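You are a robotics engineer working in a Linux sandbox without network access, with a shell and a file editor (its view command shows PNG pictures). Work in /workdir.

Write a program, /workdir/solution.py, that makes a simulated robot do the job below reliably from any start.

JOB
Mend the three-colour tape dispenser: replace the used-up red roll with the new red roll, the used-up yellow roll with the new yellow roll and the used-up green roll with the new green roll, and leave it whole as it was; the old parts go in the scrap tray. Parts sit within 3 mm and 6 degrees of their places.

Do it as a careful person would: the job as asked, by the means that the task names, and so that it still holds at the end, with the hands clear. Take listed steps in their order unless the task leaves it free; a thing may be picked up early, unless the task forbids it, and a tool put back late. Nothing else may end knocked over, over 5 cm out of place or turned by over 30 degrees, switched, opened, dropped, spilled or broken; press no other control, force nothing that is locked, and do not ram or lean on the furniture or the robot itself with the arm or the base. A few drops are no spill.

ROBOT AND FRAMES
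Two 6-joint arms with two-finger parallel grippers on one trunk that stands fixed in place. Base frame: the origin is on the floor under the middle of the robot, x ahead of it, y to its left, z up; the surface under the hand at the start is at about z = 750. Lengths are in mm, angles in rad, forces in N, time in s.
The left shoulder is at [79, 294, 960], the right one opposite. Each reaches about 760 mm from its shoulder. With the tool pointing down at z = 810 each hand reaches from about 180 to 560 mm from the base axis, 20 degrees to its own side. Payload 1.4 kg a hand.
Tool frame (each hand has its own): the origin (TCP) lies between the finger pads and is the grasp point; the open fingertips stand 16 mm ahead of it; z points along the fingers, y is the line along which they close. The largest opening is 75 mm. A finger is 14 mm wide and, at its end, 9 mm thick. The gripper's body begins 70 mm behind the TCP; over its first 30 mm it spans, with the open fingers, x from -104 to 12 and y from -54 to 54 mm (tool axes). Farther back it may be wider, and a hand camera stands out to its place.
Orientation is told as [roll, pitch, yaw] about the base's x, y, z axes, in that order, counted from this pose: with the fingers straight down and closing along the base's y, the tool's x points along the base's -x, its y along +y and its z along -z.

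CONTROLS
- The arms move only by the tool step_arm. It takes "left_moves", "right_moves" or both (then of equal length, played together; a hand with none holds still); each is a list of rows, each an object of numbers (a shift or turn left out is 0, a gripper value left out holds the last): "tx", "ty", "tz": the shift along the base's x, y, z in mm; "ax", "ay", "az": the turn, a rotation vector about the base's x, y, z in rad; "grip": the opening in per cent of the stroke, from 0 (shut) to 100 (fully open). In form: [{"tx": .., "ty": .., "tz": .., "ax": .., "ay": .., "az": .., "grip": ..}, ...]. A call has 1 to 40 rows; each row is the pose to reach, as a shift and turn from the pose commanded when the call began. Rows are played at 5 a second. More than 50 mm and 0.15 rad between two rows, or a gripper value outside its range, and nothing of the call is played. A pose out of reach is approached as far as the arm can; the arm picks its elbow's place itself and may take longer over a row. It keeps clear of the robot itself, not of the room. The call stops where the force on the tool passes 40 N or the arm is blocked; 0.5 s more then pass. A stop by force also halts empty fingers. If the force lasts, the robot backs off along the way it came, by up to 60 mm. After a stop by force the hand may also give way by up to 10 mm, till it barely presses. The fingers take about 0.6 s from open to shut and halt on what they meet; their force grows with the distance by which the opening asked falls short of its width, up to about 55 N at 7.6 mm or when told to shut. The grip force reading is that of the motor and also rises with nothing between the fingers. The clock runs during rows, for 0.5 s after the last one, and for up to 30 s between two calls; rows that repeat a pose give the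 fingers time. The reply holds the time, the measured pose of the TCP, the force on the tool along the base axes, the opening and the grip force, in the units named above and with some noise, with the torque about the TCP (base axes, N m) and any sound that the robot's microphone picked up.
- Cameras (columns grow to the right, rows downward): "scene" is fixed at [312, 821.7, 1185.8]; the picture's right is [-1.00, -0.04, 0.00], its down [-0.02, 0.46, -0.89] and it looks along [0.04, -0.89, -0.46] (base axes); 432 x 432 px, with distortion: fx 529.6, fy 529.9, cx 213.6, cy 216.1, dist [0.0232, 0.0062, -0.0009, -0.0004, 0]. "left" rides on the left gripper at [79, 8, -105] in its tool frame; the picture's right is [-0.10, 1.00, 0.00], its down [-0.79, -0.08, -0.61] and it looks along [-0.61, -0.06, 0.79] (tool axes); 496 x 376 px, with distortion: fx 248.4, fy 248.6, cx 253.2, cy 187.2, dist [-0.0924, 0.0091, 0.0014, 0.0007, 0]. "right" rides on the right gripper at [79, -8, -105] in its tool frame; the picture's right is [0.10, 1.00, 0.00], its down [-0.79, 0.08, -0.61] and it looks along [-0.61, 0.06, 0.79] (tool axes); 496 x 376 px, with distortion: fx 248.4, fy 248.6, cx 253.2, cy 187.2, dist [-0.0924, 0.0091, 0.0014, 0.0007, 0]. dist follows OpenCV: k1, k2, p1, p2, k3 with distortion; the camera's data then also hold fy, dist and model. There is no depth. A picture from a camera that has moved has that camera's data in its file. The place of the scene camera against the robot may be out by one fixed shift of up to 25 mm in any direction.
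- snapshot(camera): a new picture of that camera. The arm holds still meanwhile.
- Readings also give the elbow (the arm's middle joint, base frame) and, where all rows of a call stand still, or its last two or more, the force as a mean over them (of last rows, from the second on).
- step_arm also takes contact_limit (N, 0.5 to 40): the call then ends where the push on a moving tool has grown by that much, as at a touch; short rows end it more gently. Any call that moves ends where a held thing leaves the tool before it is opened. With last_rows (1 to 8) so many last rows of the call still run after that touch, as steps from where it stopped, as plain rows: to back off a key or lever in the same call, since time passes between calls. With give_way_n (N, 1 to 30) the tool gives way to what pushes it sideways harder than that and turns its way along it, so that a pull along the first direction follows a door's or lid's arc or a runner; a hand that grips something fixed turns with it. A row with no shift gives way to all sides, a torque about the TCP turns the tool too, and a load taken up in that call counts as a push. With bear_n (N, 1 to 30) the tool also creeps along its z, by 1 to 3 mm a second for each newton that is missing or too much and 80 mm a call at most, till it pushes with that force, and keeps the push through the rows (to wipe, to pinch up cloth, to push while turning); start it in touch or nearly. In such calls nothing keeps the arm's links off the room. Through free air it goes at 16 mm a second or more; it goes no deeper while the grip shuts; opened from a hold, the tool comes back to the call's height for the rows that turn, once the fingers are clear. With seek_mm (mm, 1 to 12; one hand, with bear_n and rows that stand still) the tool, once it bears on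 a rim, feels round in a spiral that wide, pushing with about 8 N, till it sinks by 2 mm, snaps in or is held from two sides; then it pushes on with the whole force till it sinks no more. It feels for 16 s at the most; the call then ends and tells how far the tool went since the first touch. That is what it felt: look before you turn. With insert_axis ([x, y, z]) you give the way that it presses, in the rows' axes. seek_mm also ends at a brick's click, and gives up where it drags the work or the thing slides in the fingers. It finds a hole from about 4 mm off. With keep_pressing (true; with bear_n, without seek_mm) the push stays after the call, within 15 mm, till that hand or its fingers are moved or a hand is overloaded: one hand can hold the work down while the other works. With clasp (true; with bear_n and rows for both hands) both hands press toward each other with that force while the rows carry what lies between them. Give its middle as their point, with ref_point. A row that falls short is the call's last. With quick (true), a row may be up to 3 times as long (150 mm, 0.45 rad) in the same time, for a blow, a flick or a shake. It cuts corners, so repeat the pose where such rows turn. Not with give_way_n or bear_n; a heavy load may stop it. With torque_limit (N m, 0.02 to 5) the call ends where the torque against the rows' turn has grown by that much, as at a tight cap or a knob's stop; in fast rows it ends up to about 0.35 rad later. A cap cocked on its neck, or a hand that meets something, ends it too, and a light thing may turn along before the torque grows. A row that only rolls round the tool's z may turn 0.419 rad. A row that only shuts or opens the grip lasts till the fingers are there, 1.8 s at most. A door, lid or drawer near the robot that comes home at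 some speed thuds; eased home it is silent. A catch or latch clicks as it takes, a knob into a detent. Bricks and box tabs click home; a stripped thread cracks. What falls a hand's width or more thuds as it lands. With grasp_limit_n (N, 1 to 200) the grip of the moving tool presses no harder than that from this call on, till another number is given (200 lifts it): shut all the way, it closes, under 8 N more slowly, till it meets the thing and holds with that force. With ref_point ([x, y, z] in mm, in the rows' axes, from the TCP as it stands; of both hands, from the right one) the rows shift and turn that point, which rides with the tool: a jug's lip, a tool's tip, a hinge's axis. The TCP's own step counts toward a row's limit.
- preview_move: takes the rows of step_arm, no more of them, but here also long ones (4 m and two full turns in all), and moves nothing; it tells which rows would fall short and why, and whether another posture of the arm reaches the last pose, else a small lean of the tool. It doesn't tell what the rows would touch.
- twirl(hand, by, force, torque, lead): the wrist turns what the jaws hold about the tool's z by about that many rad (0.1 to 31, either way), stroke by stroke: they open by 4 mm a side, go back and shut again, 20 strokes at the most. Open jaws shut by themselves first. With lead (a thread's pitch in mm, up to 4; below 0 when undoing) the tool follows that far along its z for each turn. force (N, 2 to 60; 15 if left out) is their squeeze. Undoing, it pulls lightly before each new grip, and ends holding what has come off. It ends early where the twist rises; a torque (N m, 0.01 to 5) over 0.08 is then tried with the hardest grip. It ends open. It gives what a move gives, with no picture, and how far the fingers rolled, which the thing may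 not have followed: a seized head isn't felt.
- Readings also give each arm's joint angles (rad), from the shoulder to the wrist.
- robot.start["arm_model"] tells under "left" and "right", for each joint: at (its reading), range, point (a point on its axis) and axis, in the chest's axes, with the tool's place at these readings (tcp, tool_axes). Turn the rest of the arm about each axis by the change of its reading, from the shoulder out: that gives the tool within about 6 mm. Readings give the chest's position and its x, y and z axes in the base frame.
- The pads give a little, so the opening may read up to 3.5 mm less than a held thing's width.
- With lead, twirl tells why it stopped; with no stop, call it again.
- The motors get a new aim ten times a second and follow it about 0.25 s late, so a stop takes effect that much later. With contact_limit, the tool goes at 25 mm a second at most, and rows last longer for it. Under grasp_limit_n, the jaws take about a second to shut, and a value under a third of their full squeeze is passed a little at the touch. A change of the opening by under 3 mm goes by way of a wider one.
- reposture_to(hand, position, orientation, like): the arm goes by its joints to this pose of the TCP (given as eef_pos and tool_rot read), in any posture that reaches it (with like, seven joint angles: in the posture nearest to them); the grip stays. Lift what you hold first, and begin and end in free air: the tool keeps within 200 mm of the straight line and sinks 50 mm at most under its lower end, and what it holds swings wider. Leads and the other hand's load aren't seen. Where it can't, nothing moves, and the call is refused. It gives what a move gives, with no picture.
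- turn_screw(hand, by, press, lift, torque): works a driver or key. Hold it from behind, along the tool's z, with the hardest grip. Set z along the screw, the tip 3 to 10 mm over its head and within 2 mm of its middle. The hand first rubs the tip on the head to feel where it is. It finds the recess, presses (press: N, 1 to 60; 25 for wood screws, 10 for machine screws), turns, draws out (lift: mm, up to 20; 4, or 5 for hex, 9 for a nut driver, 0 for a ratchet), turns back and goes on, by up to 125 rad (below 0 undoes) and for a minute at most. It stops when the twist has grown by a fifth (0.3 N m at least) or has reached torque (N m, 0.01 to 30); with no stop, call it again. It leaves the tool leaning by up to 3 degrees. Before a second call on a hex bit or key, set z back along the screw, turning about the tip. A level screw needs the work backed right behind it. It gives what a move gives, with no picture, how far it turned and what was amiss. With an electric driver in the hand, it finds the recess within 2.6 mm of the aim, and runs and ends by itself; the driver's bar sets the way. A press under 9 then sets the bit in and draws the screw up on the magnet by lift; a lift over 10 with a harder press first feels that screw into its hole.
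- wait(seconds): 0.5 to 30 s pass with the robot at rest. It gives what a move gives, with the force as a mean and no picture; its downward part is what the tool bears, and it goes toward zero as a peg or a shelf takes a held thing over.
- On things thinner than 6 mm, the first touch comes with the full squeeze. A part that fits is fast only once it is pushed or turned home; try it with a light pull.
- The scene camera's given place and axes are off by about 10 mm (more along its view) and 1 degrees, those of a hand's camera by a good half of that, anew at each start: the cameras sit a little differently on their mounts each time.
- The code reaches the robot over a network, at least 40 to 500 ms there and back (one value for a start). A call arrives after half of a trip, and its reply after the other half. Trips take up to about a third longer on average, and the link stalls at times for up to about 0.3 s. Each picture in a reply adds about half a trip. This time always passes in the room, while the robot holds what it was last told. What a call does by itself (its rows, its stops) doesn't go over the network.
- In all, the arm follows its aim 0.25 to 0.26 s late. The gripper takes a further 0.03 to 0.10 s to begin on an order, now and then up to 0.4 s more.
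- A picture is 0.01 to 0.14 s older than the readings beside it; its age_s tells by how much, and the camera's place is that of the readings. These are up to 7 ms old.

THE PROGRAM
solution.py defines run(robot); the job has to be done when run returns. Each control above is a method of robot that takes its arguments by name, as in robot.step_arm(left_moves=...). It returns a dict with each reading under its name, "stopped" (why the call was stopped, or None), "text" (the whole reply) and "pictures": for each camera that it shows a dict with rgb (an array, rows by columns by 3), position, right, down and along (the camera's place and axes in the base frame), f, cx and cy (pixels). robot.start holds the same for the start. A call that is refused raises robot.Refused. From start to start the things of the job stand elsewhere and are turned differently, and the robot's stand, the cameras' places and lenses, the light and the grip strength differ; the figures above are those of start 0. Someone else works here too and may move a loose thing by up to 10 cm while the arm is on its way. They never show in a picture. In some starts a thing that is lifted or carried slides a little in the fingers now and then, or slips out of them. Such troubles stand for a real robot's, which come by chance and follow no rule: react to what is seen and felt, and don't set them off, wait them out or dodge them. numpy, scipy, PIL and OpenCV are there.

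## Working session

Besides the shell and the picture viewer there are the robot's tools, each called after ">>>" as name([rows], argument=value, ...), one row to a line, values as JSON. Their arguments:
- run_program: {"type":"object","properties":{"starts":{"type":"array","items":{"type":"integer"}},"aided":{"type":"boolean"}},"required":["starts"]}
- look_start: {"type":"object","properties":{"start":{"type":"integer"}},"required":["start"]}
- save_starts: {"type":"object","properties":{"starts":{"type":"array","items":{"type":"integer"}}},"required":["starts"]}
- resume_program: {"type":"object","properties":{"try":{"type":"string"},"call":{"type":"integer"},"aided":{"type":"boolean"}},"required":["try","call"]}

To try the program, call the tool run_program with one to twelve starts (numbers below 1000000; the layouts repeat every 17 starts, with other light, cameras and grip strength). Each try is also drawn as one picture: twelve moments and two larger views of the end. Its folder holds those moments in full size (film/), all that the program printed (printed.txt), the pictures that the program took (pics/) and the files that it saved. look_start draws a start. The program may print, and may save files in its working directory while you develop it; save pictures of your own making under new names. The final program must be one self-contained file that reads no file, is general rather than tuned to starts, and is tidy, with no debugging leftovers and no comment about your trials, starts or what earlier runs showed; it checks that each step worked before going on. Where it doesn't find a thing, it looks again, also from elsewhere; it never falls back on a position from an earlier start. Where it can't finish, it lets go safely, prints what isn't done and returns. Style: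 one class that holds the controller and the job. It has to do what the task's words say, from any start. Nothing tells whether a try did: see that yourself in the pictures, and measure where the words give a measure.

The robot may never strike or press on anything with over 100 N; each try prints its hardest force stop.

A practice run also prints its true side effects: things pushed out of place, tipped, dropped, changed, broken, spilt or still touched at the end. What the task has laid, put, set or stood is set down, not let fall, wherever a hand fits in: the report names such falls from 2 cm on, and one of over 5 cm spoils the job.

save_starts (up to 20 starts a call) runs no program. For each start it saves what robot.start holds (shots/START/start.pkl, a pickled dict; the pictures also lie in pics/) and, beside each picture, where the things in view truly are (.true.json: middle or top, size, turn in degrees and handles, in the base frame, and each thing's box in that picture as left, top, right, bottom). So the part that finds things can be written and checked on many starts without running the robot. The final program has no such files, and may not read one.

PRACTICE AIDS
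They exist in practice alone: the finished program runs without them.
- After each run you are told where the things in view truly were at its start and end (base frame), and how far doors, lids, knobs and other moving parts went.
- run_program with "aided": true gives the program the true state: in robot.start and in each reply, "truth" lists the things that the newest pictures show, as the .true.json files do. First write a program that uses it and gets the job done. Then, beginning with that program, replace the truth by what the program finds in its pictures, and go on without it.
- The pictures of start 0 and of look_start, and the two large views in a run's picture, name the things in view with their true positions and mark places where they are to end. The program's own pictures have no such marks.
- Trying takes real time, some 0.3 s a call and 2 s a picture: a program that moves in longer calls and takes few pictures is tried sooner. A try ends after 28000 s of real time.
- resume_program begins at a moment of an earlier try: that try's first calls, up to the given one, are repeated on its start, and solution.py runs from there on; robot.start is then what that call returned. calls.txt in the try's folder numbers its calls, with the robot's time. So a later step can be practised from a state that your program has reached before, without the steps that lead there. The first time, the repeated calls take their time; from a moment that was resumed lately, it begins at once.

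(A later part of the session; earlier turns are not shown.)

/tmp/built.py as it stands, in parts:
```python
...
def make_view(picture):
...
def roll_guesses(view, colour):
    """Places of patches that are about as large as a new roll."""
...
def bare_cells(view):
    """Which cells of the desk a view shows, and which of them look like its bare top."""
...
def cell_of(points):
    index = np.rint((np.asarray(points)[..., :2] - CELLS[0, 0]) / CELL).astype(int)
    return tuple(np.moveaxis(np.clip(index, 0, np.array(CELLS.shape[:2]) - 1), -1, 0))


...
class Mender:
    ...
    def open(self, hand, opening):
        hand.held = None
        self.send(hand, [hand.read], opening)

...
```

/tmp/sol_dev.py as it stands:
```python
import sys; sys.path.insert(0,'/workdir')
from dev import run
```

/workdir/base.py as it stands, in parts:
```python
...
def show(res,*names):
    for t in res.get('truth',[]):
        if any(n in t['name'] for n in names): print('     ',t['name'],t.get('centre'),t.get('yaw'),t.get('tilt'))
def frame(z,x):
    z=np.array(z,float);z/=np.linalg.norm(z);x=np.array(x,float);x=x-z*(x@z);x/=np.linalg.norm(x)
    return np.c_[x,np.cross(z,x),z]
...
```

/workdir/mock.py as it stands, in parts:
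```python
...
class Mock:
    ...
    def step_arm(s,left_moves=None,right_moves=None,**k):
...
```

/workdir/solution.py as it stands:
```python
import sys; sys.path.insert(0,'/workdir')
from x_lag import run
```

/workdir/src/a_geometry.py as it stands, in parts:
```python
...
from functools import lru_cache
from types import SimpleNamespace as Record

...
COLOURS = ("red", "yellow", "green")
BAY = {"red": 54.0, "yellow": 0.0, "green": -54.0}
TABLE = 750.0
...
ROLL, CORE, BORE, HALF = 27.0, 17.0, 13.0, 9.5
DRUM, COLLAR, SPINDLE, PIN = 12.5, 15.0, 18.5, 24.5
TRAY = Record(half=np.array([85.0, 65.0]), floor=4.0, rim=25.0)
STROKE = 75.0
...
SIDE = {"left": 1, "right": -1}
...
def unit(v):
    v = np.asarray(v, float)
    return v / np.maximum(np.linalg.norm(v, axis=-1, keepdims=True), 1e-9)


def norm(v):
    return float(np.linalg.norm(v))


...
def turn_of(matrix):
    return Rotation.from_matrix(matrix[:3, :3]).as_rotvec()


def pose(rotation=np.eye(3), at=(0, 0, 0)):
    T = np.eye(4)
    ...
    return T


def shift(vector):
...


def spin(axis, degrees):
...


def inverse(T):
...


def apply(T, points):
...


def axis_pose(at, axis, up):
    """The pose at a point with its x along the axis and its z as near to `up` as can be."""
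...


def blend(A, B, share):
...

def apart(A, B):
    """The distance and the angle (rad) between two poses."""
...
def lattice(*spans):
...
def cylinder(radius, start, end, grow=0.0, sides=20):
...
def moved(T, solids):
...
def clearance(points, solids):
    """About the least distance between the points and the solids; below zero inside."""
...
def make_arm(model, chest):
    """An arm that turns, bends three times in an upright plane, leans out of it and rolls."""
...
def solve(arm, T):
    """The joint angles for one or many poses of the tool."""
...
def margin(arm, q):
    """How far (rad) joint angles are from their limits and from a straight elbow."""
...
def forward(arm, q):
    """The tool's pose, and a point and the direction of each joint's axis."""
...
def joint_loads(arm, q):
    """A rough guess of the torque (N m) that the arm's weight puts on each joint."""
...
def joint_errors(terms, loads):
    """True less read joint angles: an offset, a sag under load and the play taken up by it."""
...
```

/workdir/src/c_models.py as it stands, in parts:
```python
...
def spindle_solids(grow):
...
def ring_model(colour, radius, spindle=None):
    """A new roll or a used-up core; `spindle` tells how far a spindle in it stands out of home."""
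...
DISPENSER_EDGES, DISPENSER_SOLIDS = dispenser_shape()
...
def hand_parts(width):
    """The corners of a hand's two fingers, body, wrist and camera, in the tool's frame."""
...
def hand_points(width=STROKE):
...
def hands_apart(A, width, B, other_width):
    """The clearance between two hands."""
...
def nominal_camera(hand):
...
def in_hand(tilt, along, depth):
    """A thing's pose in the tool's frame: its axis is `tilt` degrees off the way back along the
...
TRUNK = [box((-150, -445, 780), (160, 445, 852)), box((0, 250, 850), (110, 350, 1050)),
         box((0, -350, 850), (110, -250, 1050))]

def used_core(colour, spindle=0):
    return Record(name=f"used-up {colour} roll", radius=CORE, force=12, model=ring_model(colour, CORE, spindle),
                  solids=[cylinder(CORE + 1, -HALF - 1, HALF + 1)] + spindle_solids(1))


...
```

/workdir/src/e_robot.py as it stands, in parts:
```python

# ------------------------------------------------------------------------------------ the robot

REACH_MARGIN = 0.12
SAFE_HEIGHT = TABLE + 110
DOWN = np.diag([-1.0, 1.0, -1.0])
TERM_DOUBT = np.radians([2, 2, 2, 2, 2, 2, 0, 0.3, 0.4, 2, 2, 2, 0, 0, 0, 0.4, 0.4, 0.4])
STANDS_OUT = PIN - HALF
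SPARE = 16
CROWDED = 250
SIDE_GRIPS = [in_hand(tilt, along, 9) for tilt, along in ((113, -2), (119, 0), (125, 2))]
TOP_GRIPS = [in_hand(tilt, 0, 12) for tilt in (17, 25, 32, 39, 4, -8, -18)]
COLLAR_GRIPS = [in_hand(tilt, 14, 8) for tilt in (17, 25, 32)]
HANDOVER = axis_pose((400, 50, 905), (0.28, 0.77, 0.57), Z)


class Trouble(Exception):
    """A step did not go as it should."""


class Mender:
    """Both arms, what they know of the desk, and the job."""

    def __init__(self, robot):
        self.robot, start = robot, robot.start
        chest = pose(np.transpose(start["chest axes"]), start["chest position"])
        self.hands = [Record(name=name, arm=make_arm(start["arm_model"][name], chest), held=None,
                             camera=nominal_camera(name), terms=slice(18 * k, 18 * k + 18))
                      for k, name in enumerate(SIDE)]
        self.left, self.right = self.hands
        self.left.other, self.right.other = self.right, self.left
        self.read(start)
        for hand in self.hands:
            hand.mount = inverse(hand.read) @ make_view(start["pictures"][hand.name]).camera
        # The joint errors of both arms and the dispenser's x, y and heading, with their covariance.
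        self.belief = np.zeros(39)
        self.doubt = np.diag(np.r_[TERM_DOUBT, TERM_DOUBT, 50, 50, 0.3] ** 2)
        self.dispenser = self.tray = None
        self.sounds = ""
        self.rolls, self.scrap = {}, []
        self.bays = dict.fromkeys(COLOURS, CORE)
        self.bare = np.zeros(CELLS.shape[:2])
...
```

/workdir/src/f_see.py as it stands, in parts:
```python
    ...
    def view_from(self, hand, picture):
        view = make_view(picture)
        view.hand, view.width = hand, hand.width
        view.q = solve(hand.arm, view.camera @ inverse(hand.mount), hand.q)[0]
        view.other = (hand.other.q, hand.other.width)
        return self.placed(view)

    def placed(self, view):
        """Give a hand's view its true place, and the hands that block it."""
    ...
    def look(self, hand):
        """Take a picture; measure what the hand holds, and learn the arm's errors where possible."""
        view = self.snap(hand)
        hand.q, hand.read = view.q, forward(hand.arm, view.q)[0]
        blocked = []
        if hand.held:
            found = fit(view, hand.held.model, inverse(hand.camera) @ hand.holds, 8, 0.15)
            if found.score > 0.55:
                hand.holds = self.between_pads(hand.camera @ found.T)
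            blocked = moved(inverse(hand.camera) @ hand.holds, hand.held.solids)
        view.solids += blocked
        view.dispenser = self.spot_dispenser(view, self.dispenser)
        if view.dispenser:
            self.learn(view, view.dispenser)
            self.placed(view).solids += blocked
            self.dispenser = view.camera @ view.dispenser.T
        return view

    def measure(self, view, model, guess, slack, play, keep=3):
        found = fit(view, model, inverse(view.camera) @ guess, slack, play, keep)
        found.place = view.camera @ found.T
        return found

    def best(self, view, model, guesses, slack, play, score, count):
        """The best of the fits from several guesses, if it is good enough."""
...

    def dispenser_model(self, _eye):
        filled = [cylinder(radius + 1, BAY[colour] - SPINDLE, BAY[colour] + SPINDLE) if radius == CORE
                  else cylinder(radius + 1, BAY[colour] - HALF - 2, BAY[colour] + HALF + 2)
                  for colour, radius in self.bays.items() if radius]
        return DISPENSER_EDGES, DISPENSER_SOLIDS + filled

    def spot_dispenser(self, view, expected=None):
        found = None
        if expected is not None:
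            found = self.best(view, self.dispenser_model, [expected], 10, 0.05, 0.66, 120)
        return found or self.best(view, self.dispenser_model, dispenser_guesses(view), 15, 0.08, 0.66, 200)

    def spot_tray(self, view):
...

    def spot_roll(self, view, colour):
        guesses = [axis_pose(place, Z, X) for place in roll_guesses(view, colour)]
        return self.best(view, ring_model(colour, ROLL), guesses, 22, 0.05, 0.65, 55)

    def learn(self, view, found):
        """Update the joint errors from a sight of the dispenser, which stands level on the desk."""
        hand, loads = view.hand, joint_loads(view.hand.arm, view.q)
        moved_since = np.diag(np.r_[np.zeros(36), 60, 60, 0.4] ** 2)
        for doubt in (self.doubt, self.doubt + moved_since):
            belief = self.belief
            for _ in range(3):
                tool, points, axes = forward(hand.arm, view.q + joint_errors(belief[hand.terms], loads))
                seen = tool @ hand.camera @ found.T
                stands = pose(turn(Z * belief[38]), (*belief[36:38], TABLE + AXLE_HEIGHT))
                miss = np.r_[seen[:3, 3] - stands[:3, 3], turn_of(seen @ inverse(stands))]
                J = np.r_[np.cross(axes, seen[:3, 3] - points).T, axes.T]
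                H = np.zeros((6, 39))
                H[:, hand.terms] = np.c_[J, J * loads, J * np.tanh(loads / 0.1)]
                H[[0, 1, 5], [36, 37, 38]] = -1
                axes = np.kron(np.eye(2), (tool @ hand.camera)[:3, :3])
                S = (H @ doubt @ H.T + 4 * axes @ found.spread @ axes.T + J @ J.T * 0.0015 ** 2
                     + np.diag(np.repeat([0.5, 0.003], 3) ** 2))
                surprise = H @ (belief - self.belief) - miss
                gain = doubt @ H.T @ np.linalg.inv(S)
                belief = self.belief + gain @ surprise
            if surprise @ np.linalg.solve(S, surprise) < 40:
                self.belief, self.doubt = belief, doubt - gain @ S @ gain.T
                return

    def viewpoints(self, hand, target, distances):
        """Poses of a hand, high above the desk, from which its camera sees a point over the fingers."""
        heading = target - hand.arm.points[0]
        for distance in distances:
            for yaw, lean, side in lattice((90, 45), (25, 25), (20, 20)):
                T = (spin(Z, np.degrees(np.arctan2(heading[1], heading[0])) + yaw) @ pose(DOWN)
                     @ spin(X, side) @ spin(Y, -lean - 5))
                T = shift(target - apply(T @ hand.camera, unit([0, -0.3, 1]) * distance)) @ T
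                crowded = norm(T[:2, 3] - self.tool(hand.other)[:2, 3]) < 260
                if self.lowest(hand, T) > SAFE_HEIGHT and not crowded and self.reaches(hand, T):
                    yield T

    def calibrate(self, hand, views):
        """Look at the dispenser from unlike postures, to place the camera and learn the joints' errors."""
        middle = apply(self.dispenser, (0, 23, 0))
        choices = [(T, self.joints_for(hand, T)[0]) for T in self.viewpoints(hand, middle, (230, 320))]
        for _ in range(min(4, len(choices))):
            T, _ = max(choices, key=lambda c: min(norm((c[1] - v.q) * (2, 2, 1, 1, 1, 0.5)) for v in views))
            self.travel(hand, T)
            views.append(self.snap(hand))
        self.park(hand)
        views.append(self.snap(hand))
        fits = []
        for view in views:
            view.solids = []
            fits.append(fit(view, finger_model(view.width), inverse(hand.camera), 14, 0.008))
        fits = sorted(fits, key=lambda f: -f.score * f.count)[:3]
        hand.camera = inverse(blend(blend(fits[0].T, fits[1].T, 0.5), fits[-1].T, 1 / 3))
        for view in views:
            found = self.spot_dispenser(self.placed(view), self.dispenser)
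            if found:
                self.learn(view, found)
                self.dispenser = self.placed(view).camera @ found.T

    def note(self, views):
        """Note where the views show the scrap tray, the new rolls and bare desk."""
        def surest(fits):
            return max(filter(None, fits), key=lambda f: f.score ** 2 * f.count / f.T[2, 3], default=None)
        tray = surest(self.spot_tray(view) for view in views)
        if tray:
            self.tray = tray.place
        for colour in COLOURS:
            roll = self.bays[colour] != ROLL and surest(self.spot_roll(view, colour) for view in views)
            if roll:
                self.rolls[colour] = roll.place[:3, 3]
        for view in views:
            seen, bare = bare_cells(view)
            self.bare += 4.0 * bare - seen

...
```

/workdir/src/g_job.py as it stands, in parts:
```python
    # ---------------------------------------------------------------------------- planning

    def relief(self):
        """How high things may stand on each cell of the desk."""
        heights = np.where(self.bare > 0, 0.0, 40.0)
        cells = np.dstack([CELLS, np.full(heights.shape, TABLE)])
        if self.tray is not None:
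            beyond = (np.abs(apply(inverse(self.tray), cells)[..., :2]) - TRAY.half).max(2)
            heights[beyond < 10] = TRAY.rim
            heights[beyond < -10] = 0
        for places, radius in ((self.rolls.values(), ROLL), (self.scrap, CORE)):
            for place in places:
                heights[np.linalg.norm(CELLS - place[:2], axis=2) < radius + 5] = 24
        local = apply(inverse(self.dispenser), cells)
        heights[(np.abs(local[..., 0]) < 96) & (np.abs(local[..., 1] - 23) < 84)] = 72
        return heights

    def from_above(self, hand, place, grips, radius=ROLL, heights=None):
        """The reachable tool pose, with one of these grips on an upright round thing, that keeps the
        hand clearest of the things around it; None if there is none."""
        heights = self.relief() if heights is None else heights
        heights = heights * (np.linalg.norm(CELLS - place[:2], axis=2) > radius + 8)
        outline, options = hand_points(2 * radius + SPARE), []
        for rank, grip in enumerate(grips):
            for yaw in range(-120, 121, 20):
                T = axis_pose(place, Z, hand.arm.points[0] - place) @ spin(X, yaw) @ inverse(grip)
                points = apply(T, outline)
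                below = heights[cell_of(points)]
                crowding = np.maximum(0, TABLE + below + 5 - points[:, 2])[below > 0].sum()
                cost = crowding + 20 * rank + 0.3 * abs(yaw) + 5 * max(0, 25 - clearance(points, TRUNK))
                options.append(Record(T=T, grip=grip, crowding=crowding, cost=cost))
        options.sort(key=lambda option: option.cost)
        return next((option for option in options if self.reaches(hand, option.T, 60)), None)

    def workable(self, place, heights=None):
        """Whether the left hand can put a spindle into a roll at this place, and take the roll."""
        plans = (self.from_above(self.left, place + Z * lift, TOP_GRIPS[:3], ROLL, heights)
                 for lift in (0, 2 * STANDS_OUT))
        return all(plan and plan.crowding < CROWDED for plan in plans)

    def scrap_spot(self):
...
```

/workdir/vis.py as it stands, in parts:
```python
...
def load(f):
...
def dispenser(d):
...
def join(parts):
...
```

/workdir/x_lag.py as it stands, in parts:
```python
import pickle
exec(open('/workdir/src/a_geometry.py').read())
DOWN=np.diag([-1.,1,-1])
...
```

```bash
cd /workdir && cp /tmp/sol_dev.py solution.py; python3 - <<'E'
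import pickle,numpy as np
a=pickle.load(open(f'runs/020_start14/lag.pkl','rb'))
for x in a: print(f'{x[0]:6}{x[1]:3}',*[f'{v:4.1f}' for v in x[3]])
E
```

```text
go     14  0.3 -0.4  0.9 -0.6  0.1  0.5
3      10 -0.2  0.4 -0.1  0.2 -0.3 -0.2
3      10 -0.4  0.3  0.2  0.1 -0.4 -0.2
-3     10  0.1 -0.8  0.6 -0.4 -0.1  0.1
-3     10  0.1 -0.6  0.6 -0.4  0.1 -0.1
3       1 -0.4  0.7 -0.5  0.6 -0.3 -0.2
3       1 -0.3  0.2 -0.4  0.5 -0.4 -0.2
-3      1  0.0 -0.7  0.6 -0.7  0.1 -0.0
-3      1  0.1  0.1 -0.4  0.0  0.2  0.0
3       3 -0.2  0.9 -0.8  1.0 -0.2 -0.2
3       3 -0.2  0.3  0.1  0.2 -0.2 -0.2
-3      3 -0.1 -0.3  0.6 -0.5 -0.2 -0.2
-3      3  0.1 -0.4  0.6 -0.7  0.4  0.1
0.4     1 -0.1  0.1 -0.4  0.3  0.1 -0.3
0.4     1 -0.1  0.3  0.2 -0.2  0.0 -0.4
0.4     1 -0.2  0.8 -0.3  0.3 -0.1 -0.2
0.4     1 -0.2  0.8 -0.5  0.4 -0.2 -0.4
0.4     1 -0.2  0.7 -0.2  0.3 -0.2 -0.3
0.4     1 -0.2  0.5 -0.1  0.4 -0.2 -0.5
0.4     1 -0.2  0.4  0.1  0.3 -0.1 -0.3
0.4     1 -0.1  0.5 -0.0  0.3  0.0 -0.1
-0.4    1 -0.1  0.0  0.0  0.1 -0.1  0.2
-0.4    1  0.1 -0.4  0.5 -0.3 -0.1 -0.0
-0.4    1  0.1 -0.8  0.8 -0.6  0.3  0.1
-0.4    1  0.2 -0.5  0.3 -0.3  0.3  0.1
-0.4    1  0.2 -0.3  0.0 -0.0  0.4  0.4
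-0.4    1  0.3 -0.7  0.5 -0.4  0.5  0.2
-0.4    1  0.4 -0.7  0.8 -0.5  0.6  0.4
-0.4    1  0.1 -0.6  0.8 -0.7  0.1  0.2
b-2     6  0.2  0.5  0.3  0.3 -0.3  0.1
b-2     6  0.2  0.6  0.1  0.1 -0.1 -0.1
b2      6 -0.3 -0.4  0.7 -0.4  0.2  0.1
b2      6 -0.2 -0.5 -0.0 -0.3  0.2  0.1
b-0.4   2 -0.1  0.0 -0.4  0.4 -0.2 -0.3
b-0.4   2  0.2  0.4 -0.6  0.6 -0.1 -0.3
b-0.4   2  0.1  0.7 -0.1  0.4 -0.2 -0.1
b-0.4   2  0.1  0.7  0.1  0.3 -0.3 -0.2
b-0.4   2  0.1  0.6  0.3 -0.1 -0.3 -0.2
b-0.4   2  0.3  0.5  0.1  0.1 -0.0 -0.0
b-0.4   2  0.2  0.6 -0.2  0.0 -0.1 -0.1
b0.4    2  0.0  0.2 -0.2  0.1  0.2  0.2
b0.4    2 -0.2 -0.1 -0.5  0.1  0.2  0.2
b0.4    2 -0.2 -0.2 -0.2 -0.1  0.2  0.1
b0.4    2 -0.1 -0.3  0.1 -0.1  0.2  0.2
b0.4    2 -0.2 -0.6  0.4 -0.6  0.0 -0.1
b0.4    2 -0.3 -0.5  0.1 -0.2 -0.1  0.2
b0.4    2 -0.1 -0.2 -0.2 -0.2  0.3  0.4
rest    5 -0.0 -0.3 -0.0 -0.3  0.3  0.3
rest   20 -0.0 -0.3 -0.0 -0.3  0.2  0.3
```

```bash
cd /workdir && python3 - <<'E'
s=open('src/c_models.py').read()
a=s.index('def used_core')
s=s[:a]+'''def make_thing(name, colour, radius, force, spindle=None):
    """A ring, with how far a spindle stands out of home in it (None without one), or a bare spindle."""
    return Record(name=name, colour=colour, radius=radius, force=force, spindle=spindle,
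                  fast=spindle is not None, place=None, hint=None, done=False)


def model_of(thing):
    return spindle_model if thing.radius == DRUM else ring_model(thing.colour, thing.radius, thing.spindle)


def solids_of(thing):
    ring = [cylinder(thing.radius + 1, -HALF - 1, HALF + 1)]
    if thing.radius == DRUM:
        return spindle_solids(1)
    return ring if thing.spindle is None else ring + moved(shift(X * thing.spindle), spindle_solids(1))


def girth(thing, grip):
    """The width of a thing where the pads meet it."""
    return 2 * (COLLAR if apply(inverse(grip), 10 * Z)[0] > HALF else thing.radius)


def from_side(grip):
    return abs(grip[2, 0]) < 0.68
'''
open('src/c_models.py','w').write(s)

open('src/e_robot.py','w').write('''
# ------------------------------------------------------------------------------------ the robot

REACH_MARGIN = 0.1
SAFE_HEIGHT = TABLE + 105
DOWN = np.diag([-1.0, 1.0, -1.0])
BACK = np.array([-0.42, 0.0, -0.91])
TERM_DOUBT = np.radians([2, 2, 2, 2, 2, 2, 0, 0.3, 0.4, 2, 2, 2, 0, 0, 0, 0.4, 0.4, 0.4])
STANDS_OUT = PIN - HALF
SPARE = 14
SIDE_GRIPS = [in_hand(tilt, along, 9) for tilt, along in
              ((113, -1), (-67, -1), (119, 0), (-61, -2), (125, 2), (-55, -4), (106, -2), (-74, 1))]
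DRUM_GRIPS = [in_hand(tilt, -6, 10) for tilt in (113, -67, 124, -56, 103, -77)]
TOP_GRIPS = [in_hand(tilt, 0, 12) for tilt in (24, 17, 31, 9, 38, 0, -9, -18)]
COLLAR_GRIPS = [in_hand(tilt, 14, 12 + abs(tilt) / 30) for tilt in (24, 17, 31, 9, 38, 0, -9)]
PUSH_GRIPS = [in_hand(17, SPINDLE, 16)]
ROLLED = np.array([spin(X, degrees) for degrees in range(0, 360, 5)])
IN_THE_AIR = np.array([shift((x, y, TABLE + 155)) @ spin(Z, heading) @ spin(Y, -rise)
                       for x in (330, 400) for y in (-130, -50, 30, 110)
                       for heading in range(0, 360, 15) for rise in (20, 40, 60)])


class Trouble(Exception):
    """A step did not go as it should."""


class Mender:
    """Both arms, what they know of the desk, and the job."""

    def __init__(self, robot):
        self.robot, start = robot, robot.start
        chest = pose(np.transpose(start["chest axes"]), start["chest position"])
        self.hands = [Record(name=name, arm=make_arm(start["arm_model"][name], chest), held=None,
                             camera=nominal_camera(name), terms=slice(18 * k, 18 * k + 18))
                      for k, name in enumerate(SIDE)]
        self.left, self.right = self.hands
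        self.left.other, self.right.other = self.right, self.left
        self.read(start)
        for hand in self.hands:
            hand.mount = inverse(hand.read) @ make_view(start["pictures"][hand.name]).camera
        # The joint errors of both arms and the dispenser's x, y and heading, with their covariance.
        self.belief = np.zeros(39)
        self.doubt = np.diag(np.r_[TERM_DOUBT, TERM_DOUBT, 50, 50, 0.3] ** 2)
        self.dispenser = self.tray = None
        self.cores = {c: make_thing(f"used-up {c} roll", c, CORE, 12, spindle=0) for c in COLOURS}
        self.rolls = {c: make_thing(f"new {c} roll", c, ROLL, 18) for c in COLOURS}
        self.spindles = {c: make_thing(f"spindle of the {c} roll", c, DRUM, 22) for c in COLOURS}
        self.things = [*self.cores.values(), *self.rolls.values(), *self.spindles.values()]
        self.bays = dict(self.cores)
        self.bare = np.zeros(CELLS.shape[:2])
        self.sounds = ""

    # ---------------------------------------------------------------------------- moving

    def read(self, reply):
        for hand in self.hands:
            rotation = Rotation.from_euler("xyz", reply[hand.name + "_tool_rot"]).as_matrix() @ DOWN
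            hand.read = pose(rotation, reply[hand.name + "_eef_pos"])
            hand.q, hand.width = solve(hand.arm, hand.read), reply[hand.name + "_gripper_width"]

    def errors(self, hand, q):
        return joint_errors(self.belief[hand.terms], joint_loads(hand.arm, q))

    def tool(self, hand, q=None):
        """Where the tool truly is at these joint readings, as far as is known."""
        q = hand.q if q is None else q
        return forward(hand.arm, q + self.errors(hand, q))[0]

    def joints_for(self, hand, T):
        """The joint readings at which the tool truly has this pose, and their margin."""
        true = solve(hand.arm, T)
        q = true - self.errors(hand, true - self.errors(hand, true))
        return np.clip(q, *hand.arm.range.T), min(margin(hand.arm, true), margin(hand.arm, q))

    def reaches(self, hand, T, rise=0):
        """Whether the hand can have this pose and rise straight from it, clear of the trunk."""
        for height in np.linspace(0, rise, 3 if rise else 1):
            q, room = self.joints_for(hand, shift(Z * height) @ T)
            if room < REACH_MARGIN or not self.clear_of_trunk(hand, q):
                return False
        return True

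    def clear_of_trunk(self, hand, q):
        return all(clearance(apply(T, hand_points()), TRUNK) > room
                   for T, room in ((forward(hand.arm, q)[0], 13), (self.tool(hand, q), 3)))

    def send(self, hand, path, opening=None, **options):
        """Play poses, given as they are to be read, as rows."""
        base, count = hand.read, int(np.ceil(len(path) / np.ceil(len(path) / 20)))
        for first in range(0, len(path), count):
            rows = []
            for T in path[first:first + count]:
                change = np.r_[T[:3, 3] - base[:3, 3], turn_of(T @ inverse(base))]
                rows.append(dict(zip(("tx", "ty", "tz", "ax", "ay", "az"), change.tolist())))
            if opening is not None:
                rows[0]["grip"] = float(min(100, 100 * opening / STROKE))
            try:
                reply = self.robot.step_arm(**{hand.name + "_moves": rows}, **options)
            except self.robot.Refused as reason:
                raise Trouble(f"a move of the {hand.name} arm was refused: {reason}") from reason
            self.read(reply)
            self.sounds += str(reply.get("heard", ""))
            if reply["stopped"]:
                raise Trouble(f"the {hand.name} arm stopped: {reply['stopped']}")
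            base = T

    def line(self, hand, T, step=15, opening=None):
        """Move straight to a true pose."""
        goal = forward(hand.arm, self.joints_for(hand, T)[0])[0]
        distance, turning = apart(hand.read, goal)
        count = int(max(distance / step, turning / 0.1)) + 1
        self.send(hand, [blend(hand.read, goal, (k + 1) / count) for k in range(count)], opening)

    def settle(self, hand, T, within=1.0, tries=4):
        """Work off what the joints' friction leaves of the way; tell whether that succeeded."""
        for _ in range(tries):
            if apart(self.tool(hand), T)[0] < within:
                break
            self.line(hand, T, 3)
        return apart(self.tool(hand), T)[0] < within + 2

    def approach(self, hand, T, gaps, way=Z):
        """Come toward a pose from one side, mending the course at each gap and never going back."""
        for gap in gaps:
            left = (self.tool(hand)[:3, 3] - T[:3, 3]) @ way
            self.line(hand, shift(way * min(gap, left)) @ T, 4 + max(gap, 0) / 5)

    def withdraw(self, hand, way=Z, distance=50):
        self.line(hand, shift(way * distance) @ self.tool(hand), 10)

    def lowest(self, hand, T):
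        return min(apply(T, hand_points())[:, 2].min(), apply(T, Z * 15)[2] - (30 if hand.held else 0))

    def joint_path(self, hand, stops):
        """Joint readings from stop to stop, near enough to each other for rows."""
        path = []
        for a, b in zip(stops, stops[1:]):
            poses = [forward(hand.arm, q)[0] for q in np.linspace(a, b, 13)]
            steps = np.array([apart(A, B) for A, B in zip(poses, poses[1:])])
            path += list(np.linspace(a, b, int(12 * (steps / (32 if hand.held else 42, 0.13)).max()) + 2)[1:])
        return path

    def travel(self, hand, T, opening=None):
        """Go to a pose by the joints, above everything on the desk."""
        now = self.tool(hand)
        if norm(now[:2, 3] - T[:2, 3]) < 25 and apart(now, T)[1] < 0.6:
            return self.line(hand, T, 25, opening)
        goal, room = self.joints_for(hand, T)
        if room < 0:
            raise Trouble(f"a place is out of the {hand.name} arm's reach")
        for extra in (0, 25, 50, 80, 120):
            stops = []
            for end, q in ((now, hand.q), (T, goal)):
                rise = max(0, SAFE_HEIGHT - self.lowest(hand, end)) + extra
                outward = (end[:3, 3] - hand.arm.points[0]) * (1, 1, 0)
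                way = Z + unit(outward) * np.interp(norm(outward), (230, 280, 460, 540), (0.4, 0, 0, -0.5))
                stops.append(self.joints_for(hand, shift(way * rise) @ end)[0] if rise else q)
            if all(self.lowest(hand, self.tool(hand, q)) > SAFE_HEIGHT - 12 and self.clear_of_trunk(hand, q)
                   for q in np.linspace(*stops, 10)):
                break
        path = self.joint_path(hand, [hand.q, *stops, goal])
        self.send(hand, [forward(hand.arm, q)[0] for q in path], opening)
        if not self.settle(hand, T, 12, 2):
            raise Trouble(f"the {hand.name} hand did not get where it should")

    def park(self, hand):
        side = SIDE[hand.name]
        T = shift((300, 400 * side, 990)) @ spin(Z, 20 * side) @ pose(DOWN) @ spin(Y, -10)
        if apart(self.tool(hand), T)[0] > 30:
            self.travel(hand, T)

    def open(self, hand, opening):
        hand.held = None
        self.send(hand, [hand.read], opening)

    def shut(self, hand, force, width):
        """Grip gently, and tell by the opening whether the fingers hold something of this width."""
        self.send(hand, [hand.read], 0, grasp_limit_n=force)
        return -3.5 < hand.width - width < 0.6

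    def take(self, hand, thing, place):
        """Note that the hand holds a thing which was at this place."""
        hand.held, hand.gripped = thing, hand.width
        hand.holds = self.between_pads(inverse(self.tool(hand)) @ place, True)
        thing.place, thing.done = None, False
        if self.bays[thing.colour] is thing:
            self.bays[thing.colour] = None

    @staticmethod
    def between_pads(T, centred=False):
        """The nearest pose that the pads allow to a round thing, with its y along the tool's."""
        axis = T[:3, 0] * (1, 0, 1)
        return axis_pose(T[:3, 3] * (1, not centred, 1), axis, np.cross(axis, Y))
''')

s=open('src/f_see.py').read()
s=s.replace('solve(hand.arm, view.camera @ inverse(hand.mount), hand.q)[0]','solve(hand.arm, view.camera @ inverse(hand.mount))')
a=s.index('        if hand.held:\n            found = fit');b=s.index('        view.solids += blocked')
s=s[:a]+'''        if hand.held:
            self.measure_held(hand, view)
            blocked = moved(inverse(hand.camera) @ hand.holds, solids_of(hand.held))
'''+s[b:]
s=s.replace('''    def measure(self, view, model''','''    def measure_held(self, hand, view):
        """See how a thing lies between the pads; it may have slid or swung about them."""
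        fits = []
        for swing in (0, -15, 15, -30, 30):
            guess = inverse(hand.camera) @ shift(Z * 10) @ spin(Y, swing) @ shift(Z * -10) @ hand.holds
            fits.append(fit(view, model_of(hand.held), guess, 12 if swing else 8, 0.15))
            if fits[0].score > 0.7:
                break
        found = max(fits, key=lambda f: f.score + 0.15 * (f is fits[0]))
        if found.score > 0.55:
            hand.holds = self.between_pads(hand.camera @ found.T)

    def measure(self, view, model''')
a=s.index('    def dispenser_model');b=s.index('    def spot_dispenser')
s=s[:a]+'''    def dispenser_model(self, _eye):
        filled = [moved(shift(X * BAY[colour]), solids_of(thing)) for colour, thing in self.bays.items() if thing]
        return DISPENSER_EDGES, sum(filled, DISPENSER_SOLIDS)

'''+s[b:]
a=s.index('    def spot_roll');b=s.index('    def learn')
s=s[:a]+'''    def spot(self, view, thing):
        guesses = [axis_pose(place, Z, X) for place in roll_guesses(view, thing.colour)]
        return self.best(view, model_of(thing), guesses, 22, 0.05, 0.65, 55)

'''+s[b:]
a=s.index('    def viewpoints');b=s.index('    def calibrate')
s=s[:a]+'''    def viewpoints(self, hand, target, distances):
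        """Poses of a hand, high above the desk, from which its camera sees a point over the fingers."""
        heading = target - hand.arm.points[0]
        for yaw, lean, side in sorted(lattice((90, 45), (25, 25), (20, 20)).tolist(), key=norm):
            for distance in distances:
                T = (spin(Z, np.degrees(np.arctan2(heading[1], heading[0])) + yaw) @ pose(DOWN)
                     @ spin(X, side) @ spin(Y, -lean - 5))
                T = shift(target - apply(T @ hand.camera, unit([0, -0.3, 1]) * distance)) @ T
                far_aside = T[0, 3] > 400 and abs(T[1, 3]) > 300
                crowded = norm(T[:2, 3] - self.tool(hand.other)[:2, 3]) < 260
                if self.lowest(hand, T) > SAFE_HEIGHT and not (far_aside or crowded) and self.reaches(hand, T):
                    yield T

    def look_around(self, point):
        """Views from above, first of a point and then ever farther from it; then all from elsewhere."""
        targets = sorted(lattice((130, 130), (420, 210), (0, 1))[:, :] + (400, 0, TABLE), key=lambda p: norm(p - point))
        for skip in (0, 12):
            for target in [np.r_[point[:2], TABLE]] + targets:
                for hand in sorted(self.hands, key=lambda h: norm(h.arm.points[0] - target) + 150 * bool(h.held)):
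                    self.park(hand.other)
                    poses = list(islice(self.viewpoints(hand, target, (270, 340)), skip + 1))
                    if poses:
                        self.travel(hand, poses[-1])
                        yield self.look(hand)
                        break

    def search(self, thing):
        """Find a thing whose place is not known."""
        for view in self.look_around(self.dispenser[:3, 3] if thing.hint is None else thing.hint):
            self.note_bare(view)
            found = self.spot(view, thing)
            if found:
                thing.place = found.place
                return
        raise Trouble(f"the {thing.name} is nowhere to be seen")

    def find_tray(self):
        for view in self.look_around(self.left.arm.points[0] + X * 330):
            found = self.spot_tray(view)
            if found:
                self.tray = found.place
                return
        raise Trouble("the scrap tray is nowhere to be seen")

'''+s[b:]
a=s.index('    def note(self')
s=s[:a]+'''    def note_bare(self, view):
        seen, bare = bare_cells(view)
        self.bare = np.clip(self.bare + 4.0 * bare - seen, -4, 8)

    def survey(self):
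        """Find the dispenser, calibrate both arms on it, and note what else the views show."""
        pictures = self.robot.start["pictures"]
        views = {hand.name: [self.view_from(hand, pictures[hand.name])] for hand in self.hands}
        first = chain(views["right"], views["left"], [make_view(pictures["scene"])], self.look_around(X * 400))
        found = next(filter(None, map(self.spot_dispenser, first)), None)
        if not found:
            raise Trouble("the dispenser is nowhere to be seen")
        self.dispenser = found.place
        self.belief[36:] = *found.place[:2, 3], np.arctan2(found.place[1, 0], found.place[0, 0])
        self.park(self.left)
        for hand in (self.right, self.left):
            self.calibrate(hand, views[hand.name])
        views = [self.placed(view) for view in views["left"] + views["right"]]

        def surest(fits):
            found = max(filter(None, fits), key=lambda f: f.score ** 2 * f.count / f.T[2, 3], default=None)
            return found and found.place
        self.tray = surest(self.spot_tray(view) for view in views)
        for roll in self.rolls.values():
            roll.place = surest(self.spot(view, roll) for view in views)
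        for view in views:
            self.note_bare(view)

'''
s=s.replace('lattice((130, 130), (420, 210), (0, 1))[:, :]','lattice((130, 130), (420, 210), (0, 1))')
s=s.replace('''        view.dispenser = self.spot_dispenser(view, self.dispenser)
''','''        view.dispenser = self.dispenser is not None and self.spot_dispenser(view, self.dispenser)
''')
open('src/f_see.py','w').write(s)
s=open('src/a_geometry.py').read()
s=s.replace('from types import','from itertools import chain, islice\nfrom types import')
open('src/a_geometry.py','w').write(s)

open('src/g_plan.py','w').write('''    # ---------------------------------------------------------------------------- planning

    def bay(self, colour):
        return self.dispenser @ shift(X * BAY[colour])

    def place_of(self, thing):
        return self.bay(thing.colour) if self.bays[thing.colour] is thing else thing.place

    def relief(self, but=None):
        """How high things other than the dispenser may stand on each cell of the desk."""
        heights = np.where(self.bare > 0, 0.0, 35.0)
        cells = np.dstack([CELLS, np.full(heights.shape, TABLE)])
        heights[(np.abs(apply(inverse(self.dispenser), cells)[..., :2] - (0, 23)) < (100, 88)).all(2)] = 12
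        if self.tray is not None:
            beyond = (np.abs(apply(inverse(self.tray), cells)[..., :2]) - TRAY.half).max(2)
            heights[beyond < 10] = TRAY.rim
            heights[beyond < -10] = 0
        for thing in sorted(self.things, key=lambda thing: thing is not but):
            if thing.place is not None:
                near = np.linalg.norm(CELLS - thing.place[:2, 3], axis=2) < max(thing.radius, 20) + 6
                heights[near] = 0 if thing is but else 2 * (thing.place[2, 3] - TABLE) + 4
        return heights

    def plan(self, hand, place, grips, width, heights):
        """The reachable tool pose, with one of these grips on a round thing at this place, that
        keeps the hand clearest of all around it and the arm most at ease; None if there is none."""
        outline, walls = hand_points(width + SPARE), moved(self.dispenser, self.dispenser_model(None)[1][:14])
        floor = min(TABLE + TRAY.floor, place[2, 3] - HALF)
        options = []
        for rank, grip in enumerate(grips):
            poses = place @ ROLLED[::1 if from_side(grip) else 3] @ inverse(grip)
            for T, q in zip(poses, solve(hand.arm, poses)):
                if T[2, 2] > -0.6 or abs(T[2, 1]) > 0.5 or margin(hand.arm, q) < REACH_MARGIN:
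                    continue
                points = apply(T, outline)
                below, room = heights[cell_of(points)], clearance(points, walls)
                if room > -1.5 and points[:, 2].min() > floor + 1:
                    crowding = np.maximum(0, TABLE + below + 4 - points[:, 2])[below > 0].sum() / 3
                    strain = 15 * abs(q[5]) + 150 * max(0, 0.9 - q[2]) + 200 * max(0, 0.3 - margin(hand.arm, q))
                    cost = (crowding + strain + 12 * rank + 25 * max(0, 5 - room) + 150 * abs(T[2, 1])
                            + 4 * max(0, 25 - clearance(points, TRUNK)))
                    options.append(Record(T=T, grip=grip, crowding=crowding, room=room, cost=cost))
        options.sort(key=lambda option: option.cost)
        return next((option for option in options if self.reaches(hand, option.T, 45)), None)

    def plan_pick(self, hand, thing, grips):
        return self.plan(hand, self.place_of(thing), grips, 2 * thing.radius, self.relief(thing))

    def plan_thread(self, roll, grips):
        return self.plan(self.right, roll.place @ shift(X * STANDS_OUT), grips, 2 * COLLAR, self.relief(roll))

    def plan_seat(self, roll, grips):
        return self.plan(self.left, self.bay(roll.colour), grips, 2 * ROLL, self.relief())

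    def rests(self, hand, point, headings):
        """The poses in which what a hand holds can rest on a point."""
        if not from_side(hand.holds):
            return [axis_pose(point + Z * HALF, Z, X)]
        height = hand.held.radius + (hand.held.radius == DRUM)
        return [shift(point + Z * height) @ spin(Z, heading) for heading in headings]

    def scrap_spot(self):
        """A free place in the scrap tray for what the left hand holds, in the tray's frame."""
        hand, heights, options = self.left, self.relief(), []
        others = [core.place[:2, 3] for core in self.cores.values() if core.place is not None]
        for point in lattice((48, 16), (24, 24), (0, 1)) + Z * TRAY.floor:
            room = min([norm(apply(self.tray, point)[:2] - other) for other in others], default=99)
            for place in self.rests(hand, point, (0, 180, 90, 270)) if room > 42 else ():
                plan = self.plan(hand, self.tray @ place, [hand.holds], 2 * CORE, heights)
                if plan:
                    options.append((plan.cost + abs(point[1]) - abs(point[0]) + 25 * abs(place[1, 0]), place))
        if not options:
            raise Trouble("no free place in the scrap tray is in reach")
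        return min(options, key=lambda option: option[0])[1]

    def free_spot(self, hand):
        """A bare place for what a hand holds, where the hand that will need it can take it."""
        thing, heights = hand.held, self.relief()
        user, grips = (self.left, self.side_grips(thing)[:2]) if from_side(hand.holds) else (self.right, TOP_GRIPS[:3])
        room = cv2.distanceTransform(np.uint8(heights == 0), cv2.DIST_L2, 5) * CELL
        corners = apply(self.dispenser, lattice((89, 89), (77, 77), (0, 1)) + (0, 23, 0))
        stretch = np.max([np.linalg.norm(CELLS - h.arm.points[0][:2], axis=2) for h in (hand, user)], 0)
        merit = np.minimum(room, 65) - 0.25 * np.maximum(stretch - 450, 0)
        merit[(room < thing.radius + 10) | (CELLS[..., 0] < max(corners[:, 0].min() + 40, 260))] = -np.inf
        if self.tray is not None:
            merit[np.linalg.norm(CELLS - self.tray[:2, 3], axis=2) < 100] = -np.inf
        for _ in range(15):
            cell = np.unravel_index(merit.argmax(), merit.shape)
            if merit[cell] == -np.inf:
                break
            options = []
            for place in self.rests(hand, np.r_[CELLS[cell], TABLE], range(0, 360, 30)):
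                plans = [self.plan(h, place, g, 2 * thing.radius, heights)
                         for h, g in ((hand, [hand.holds]), (user, grips))]
                if all(plans):
                    options.append((plans[0].cost + plans[1].cost, place))
            if options:
                return min(options, key=lambda option: option[0])[1]
            merit[np.linalg.norm(CELLS - CELLS[cell], axis=2) < 30] = -np.inf
        raise Trouble(f"there is no free place for the {thing.name}")

    @staticmethod
    def side_grips(thing):
        return DRUM_GRIPS if thing.radius == DRUM else SIDE_GRIPS

    @staticmethod
    def end_grips(thing):
        return COLLAR_GRIPS if thing.radius == DRUM else TOP_GRIPS

    def meeting(self, holder, grips, width):
        """Where in the air to hold a thing, and the other hand's pose in that thing's frame for one
        of these grips, with the fingers of both hands between each other; None if they don't fit."""
        taker, own, pairs = holder.other, inverse(holder.holds), {}
        for rank, grip in enumerate(grips):
            for T in ROLLED @ inverse(grip):
                if abs(T[:3, 1] @ own[:3, 1]) < 0.5:
                    room = min(hands_apart(own, holder.width, T, width + spare) for spare in (0, SPARE))
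                    kind = (np.cross(T[:3, 1], own[:3, 1])[0] > 0, grip[0, 0] > 0)
                    if room > -2.5 and min(room, 6) - rank / 3 > pairs.get(kind, [-np.inf])[0]:
                        pairs[kind] = min(room, 6) - rank / 3, T
        now = self.tool(holder) @ holder.holds
        places = np.r_[(IN_THE_AIR[:, None] @ ROLLED[::3]).reshape(-1, 4, 4), [now]]
        heights = cv2.blur(self.relief(), (25, 25))[cell_of(places[:, :3, 3])]
        corners, options = np.concatenate(hand_parts(STROKE)), []
        for room, T in pairs.values():
            poses = [(holder, places @ own), (taker, places @ T), (taker, places @ T @ shift(BACK * 80))]
            ease = np.min([margin(hand.arm, solve(hand.arm, P)) for hand, P in poses], 0)
            low = np.min([(P[:, 2, :3] @ corners.T).min(1) + P[:, 2, 3] for _, P in poses], 0)
            spread = sum(SIDE[hand.name] * (P[:, 1, :3] @ hand.arm.wrist + P[:, 1, 3]) for hand, P in poses[:2])
            merit = (100 * np.minimum(ease, 0.5) + 0.15 * np.minimum(spread, 200) + 8 * room - 0.5 * heights
                     - 10 * (poses[0][1][:, 2, 2] + poses[1][1][:, 2, 2]) + 3 * (places[:, :3, :3] * now[:3, :3]).sum((1, 2)))
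            merit[-1] += 20
            merit[(ease < REACH_MARGIN) | (low < SAFE_HEIGHT) | (spread < 60) | (places[:, 2, 0] < 0.2)] = -np.inf
            options += [(merit[k], places[k], T) for k in np.argsort(-merit)[:20] if merit[k] > -np.inf]
        for _, place, T in sorted(options, key=lambda option: -option[0]):
            if self.reaches(holder, place @ own) and all(
                    self.reaches(taker, place @ T @ shift(BACK * gap)) for gap in (0, 80)):
                return Record(place=place, T=T, room=hands_apart(own, holder.width, T, width))
        return None

''')
E
git -C /workdir status 2>/dev/null | head -1; mv src/g_job.py old/g_job_A.py; python3 -c "
exec(''.join(open(f'/workdir/src/{f}.py').read() for f in('a_geometry','b_vision','c_models')));print(len(DISPENSER_SOLIDS))"
```

```text
14
```

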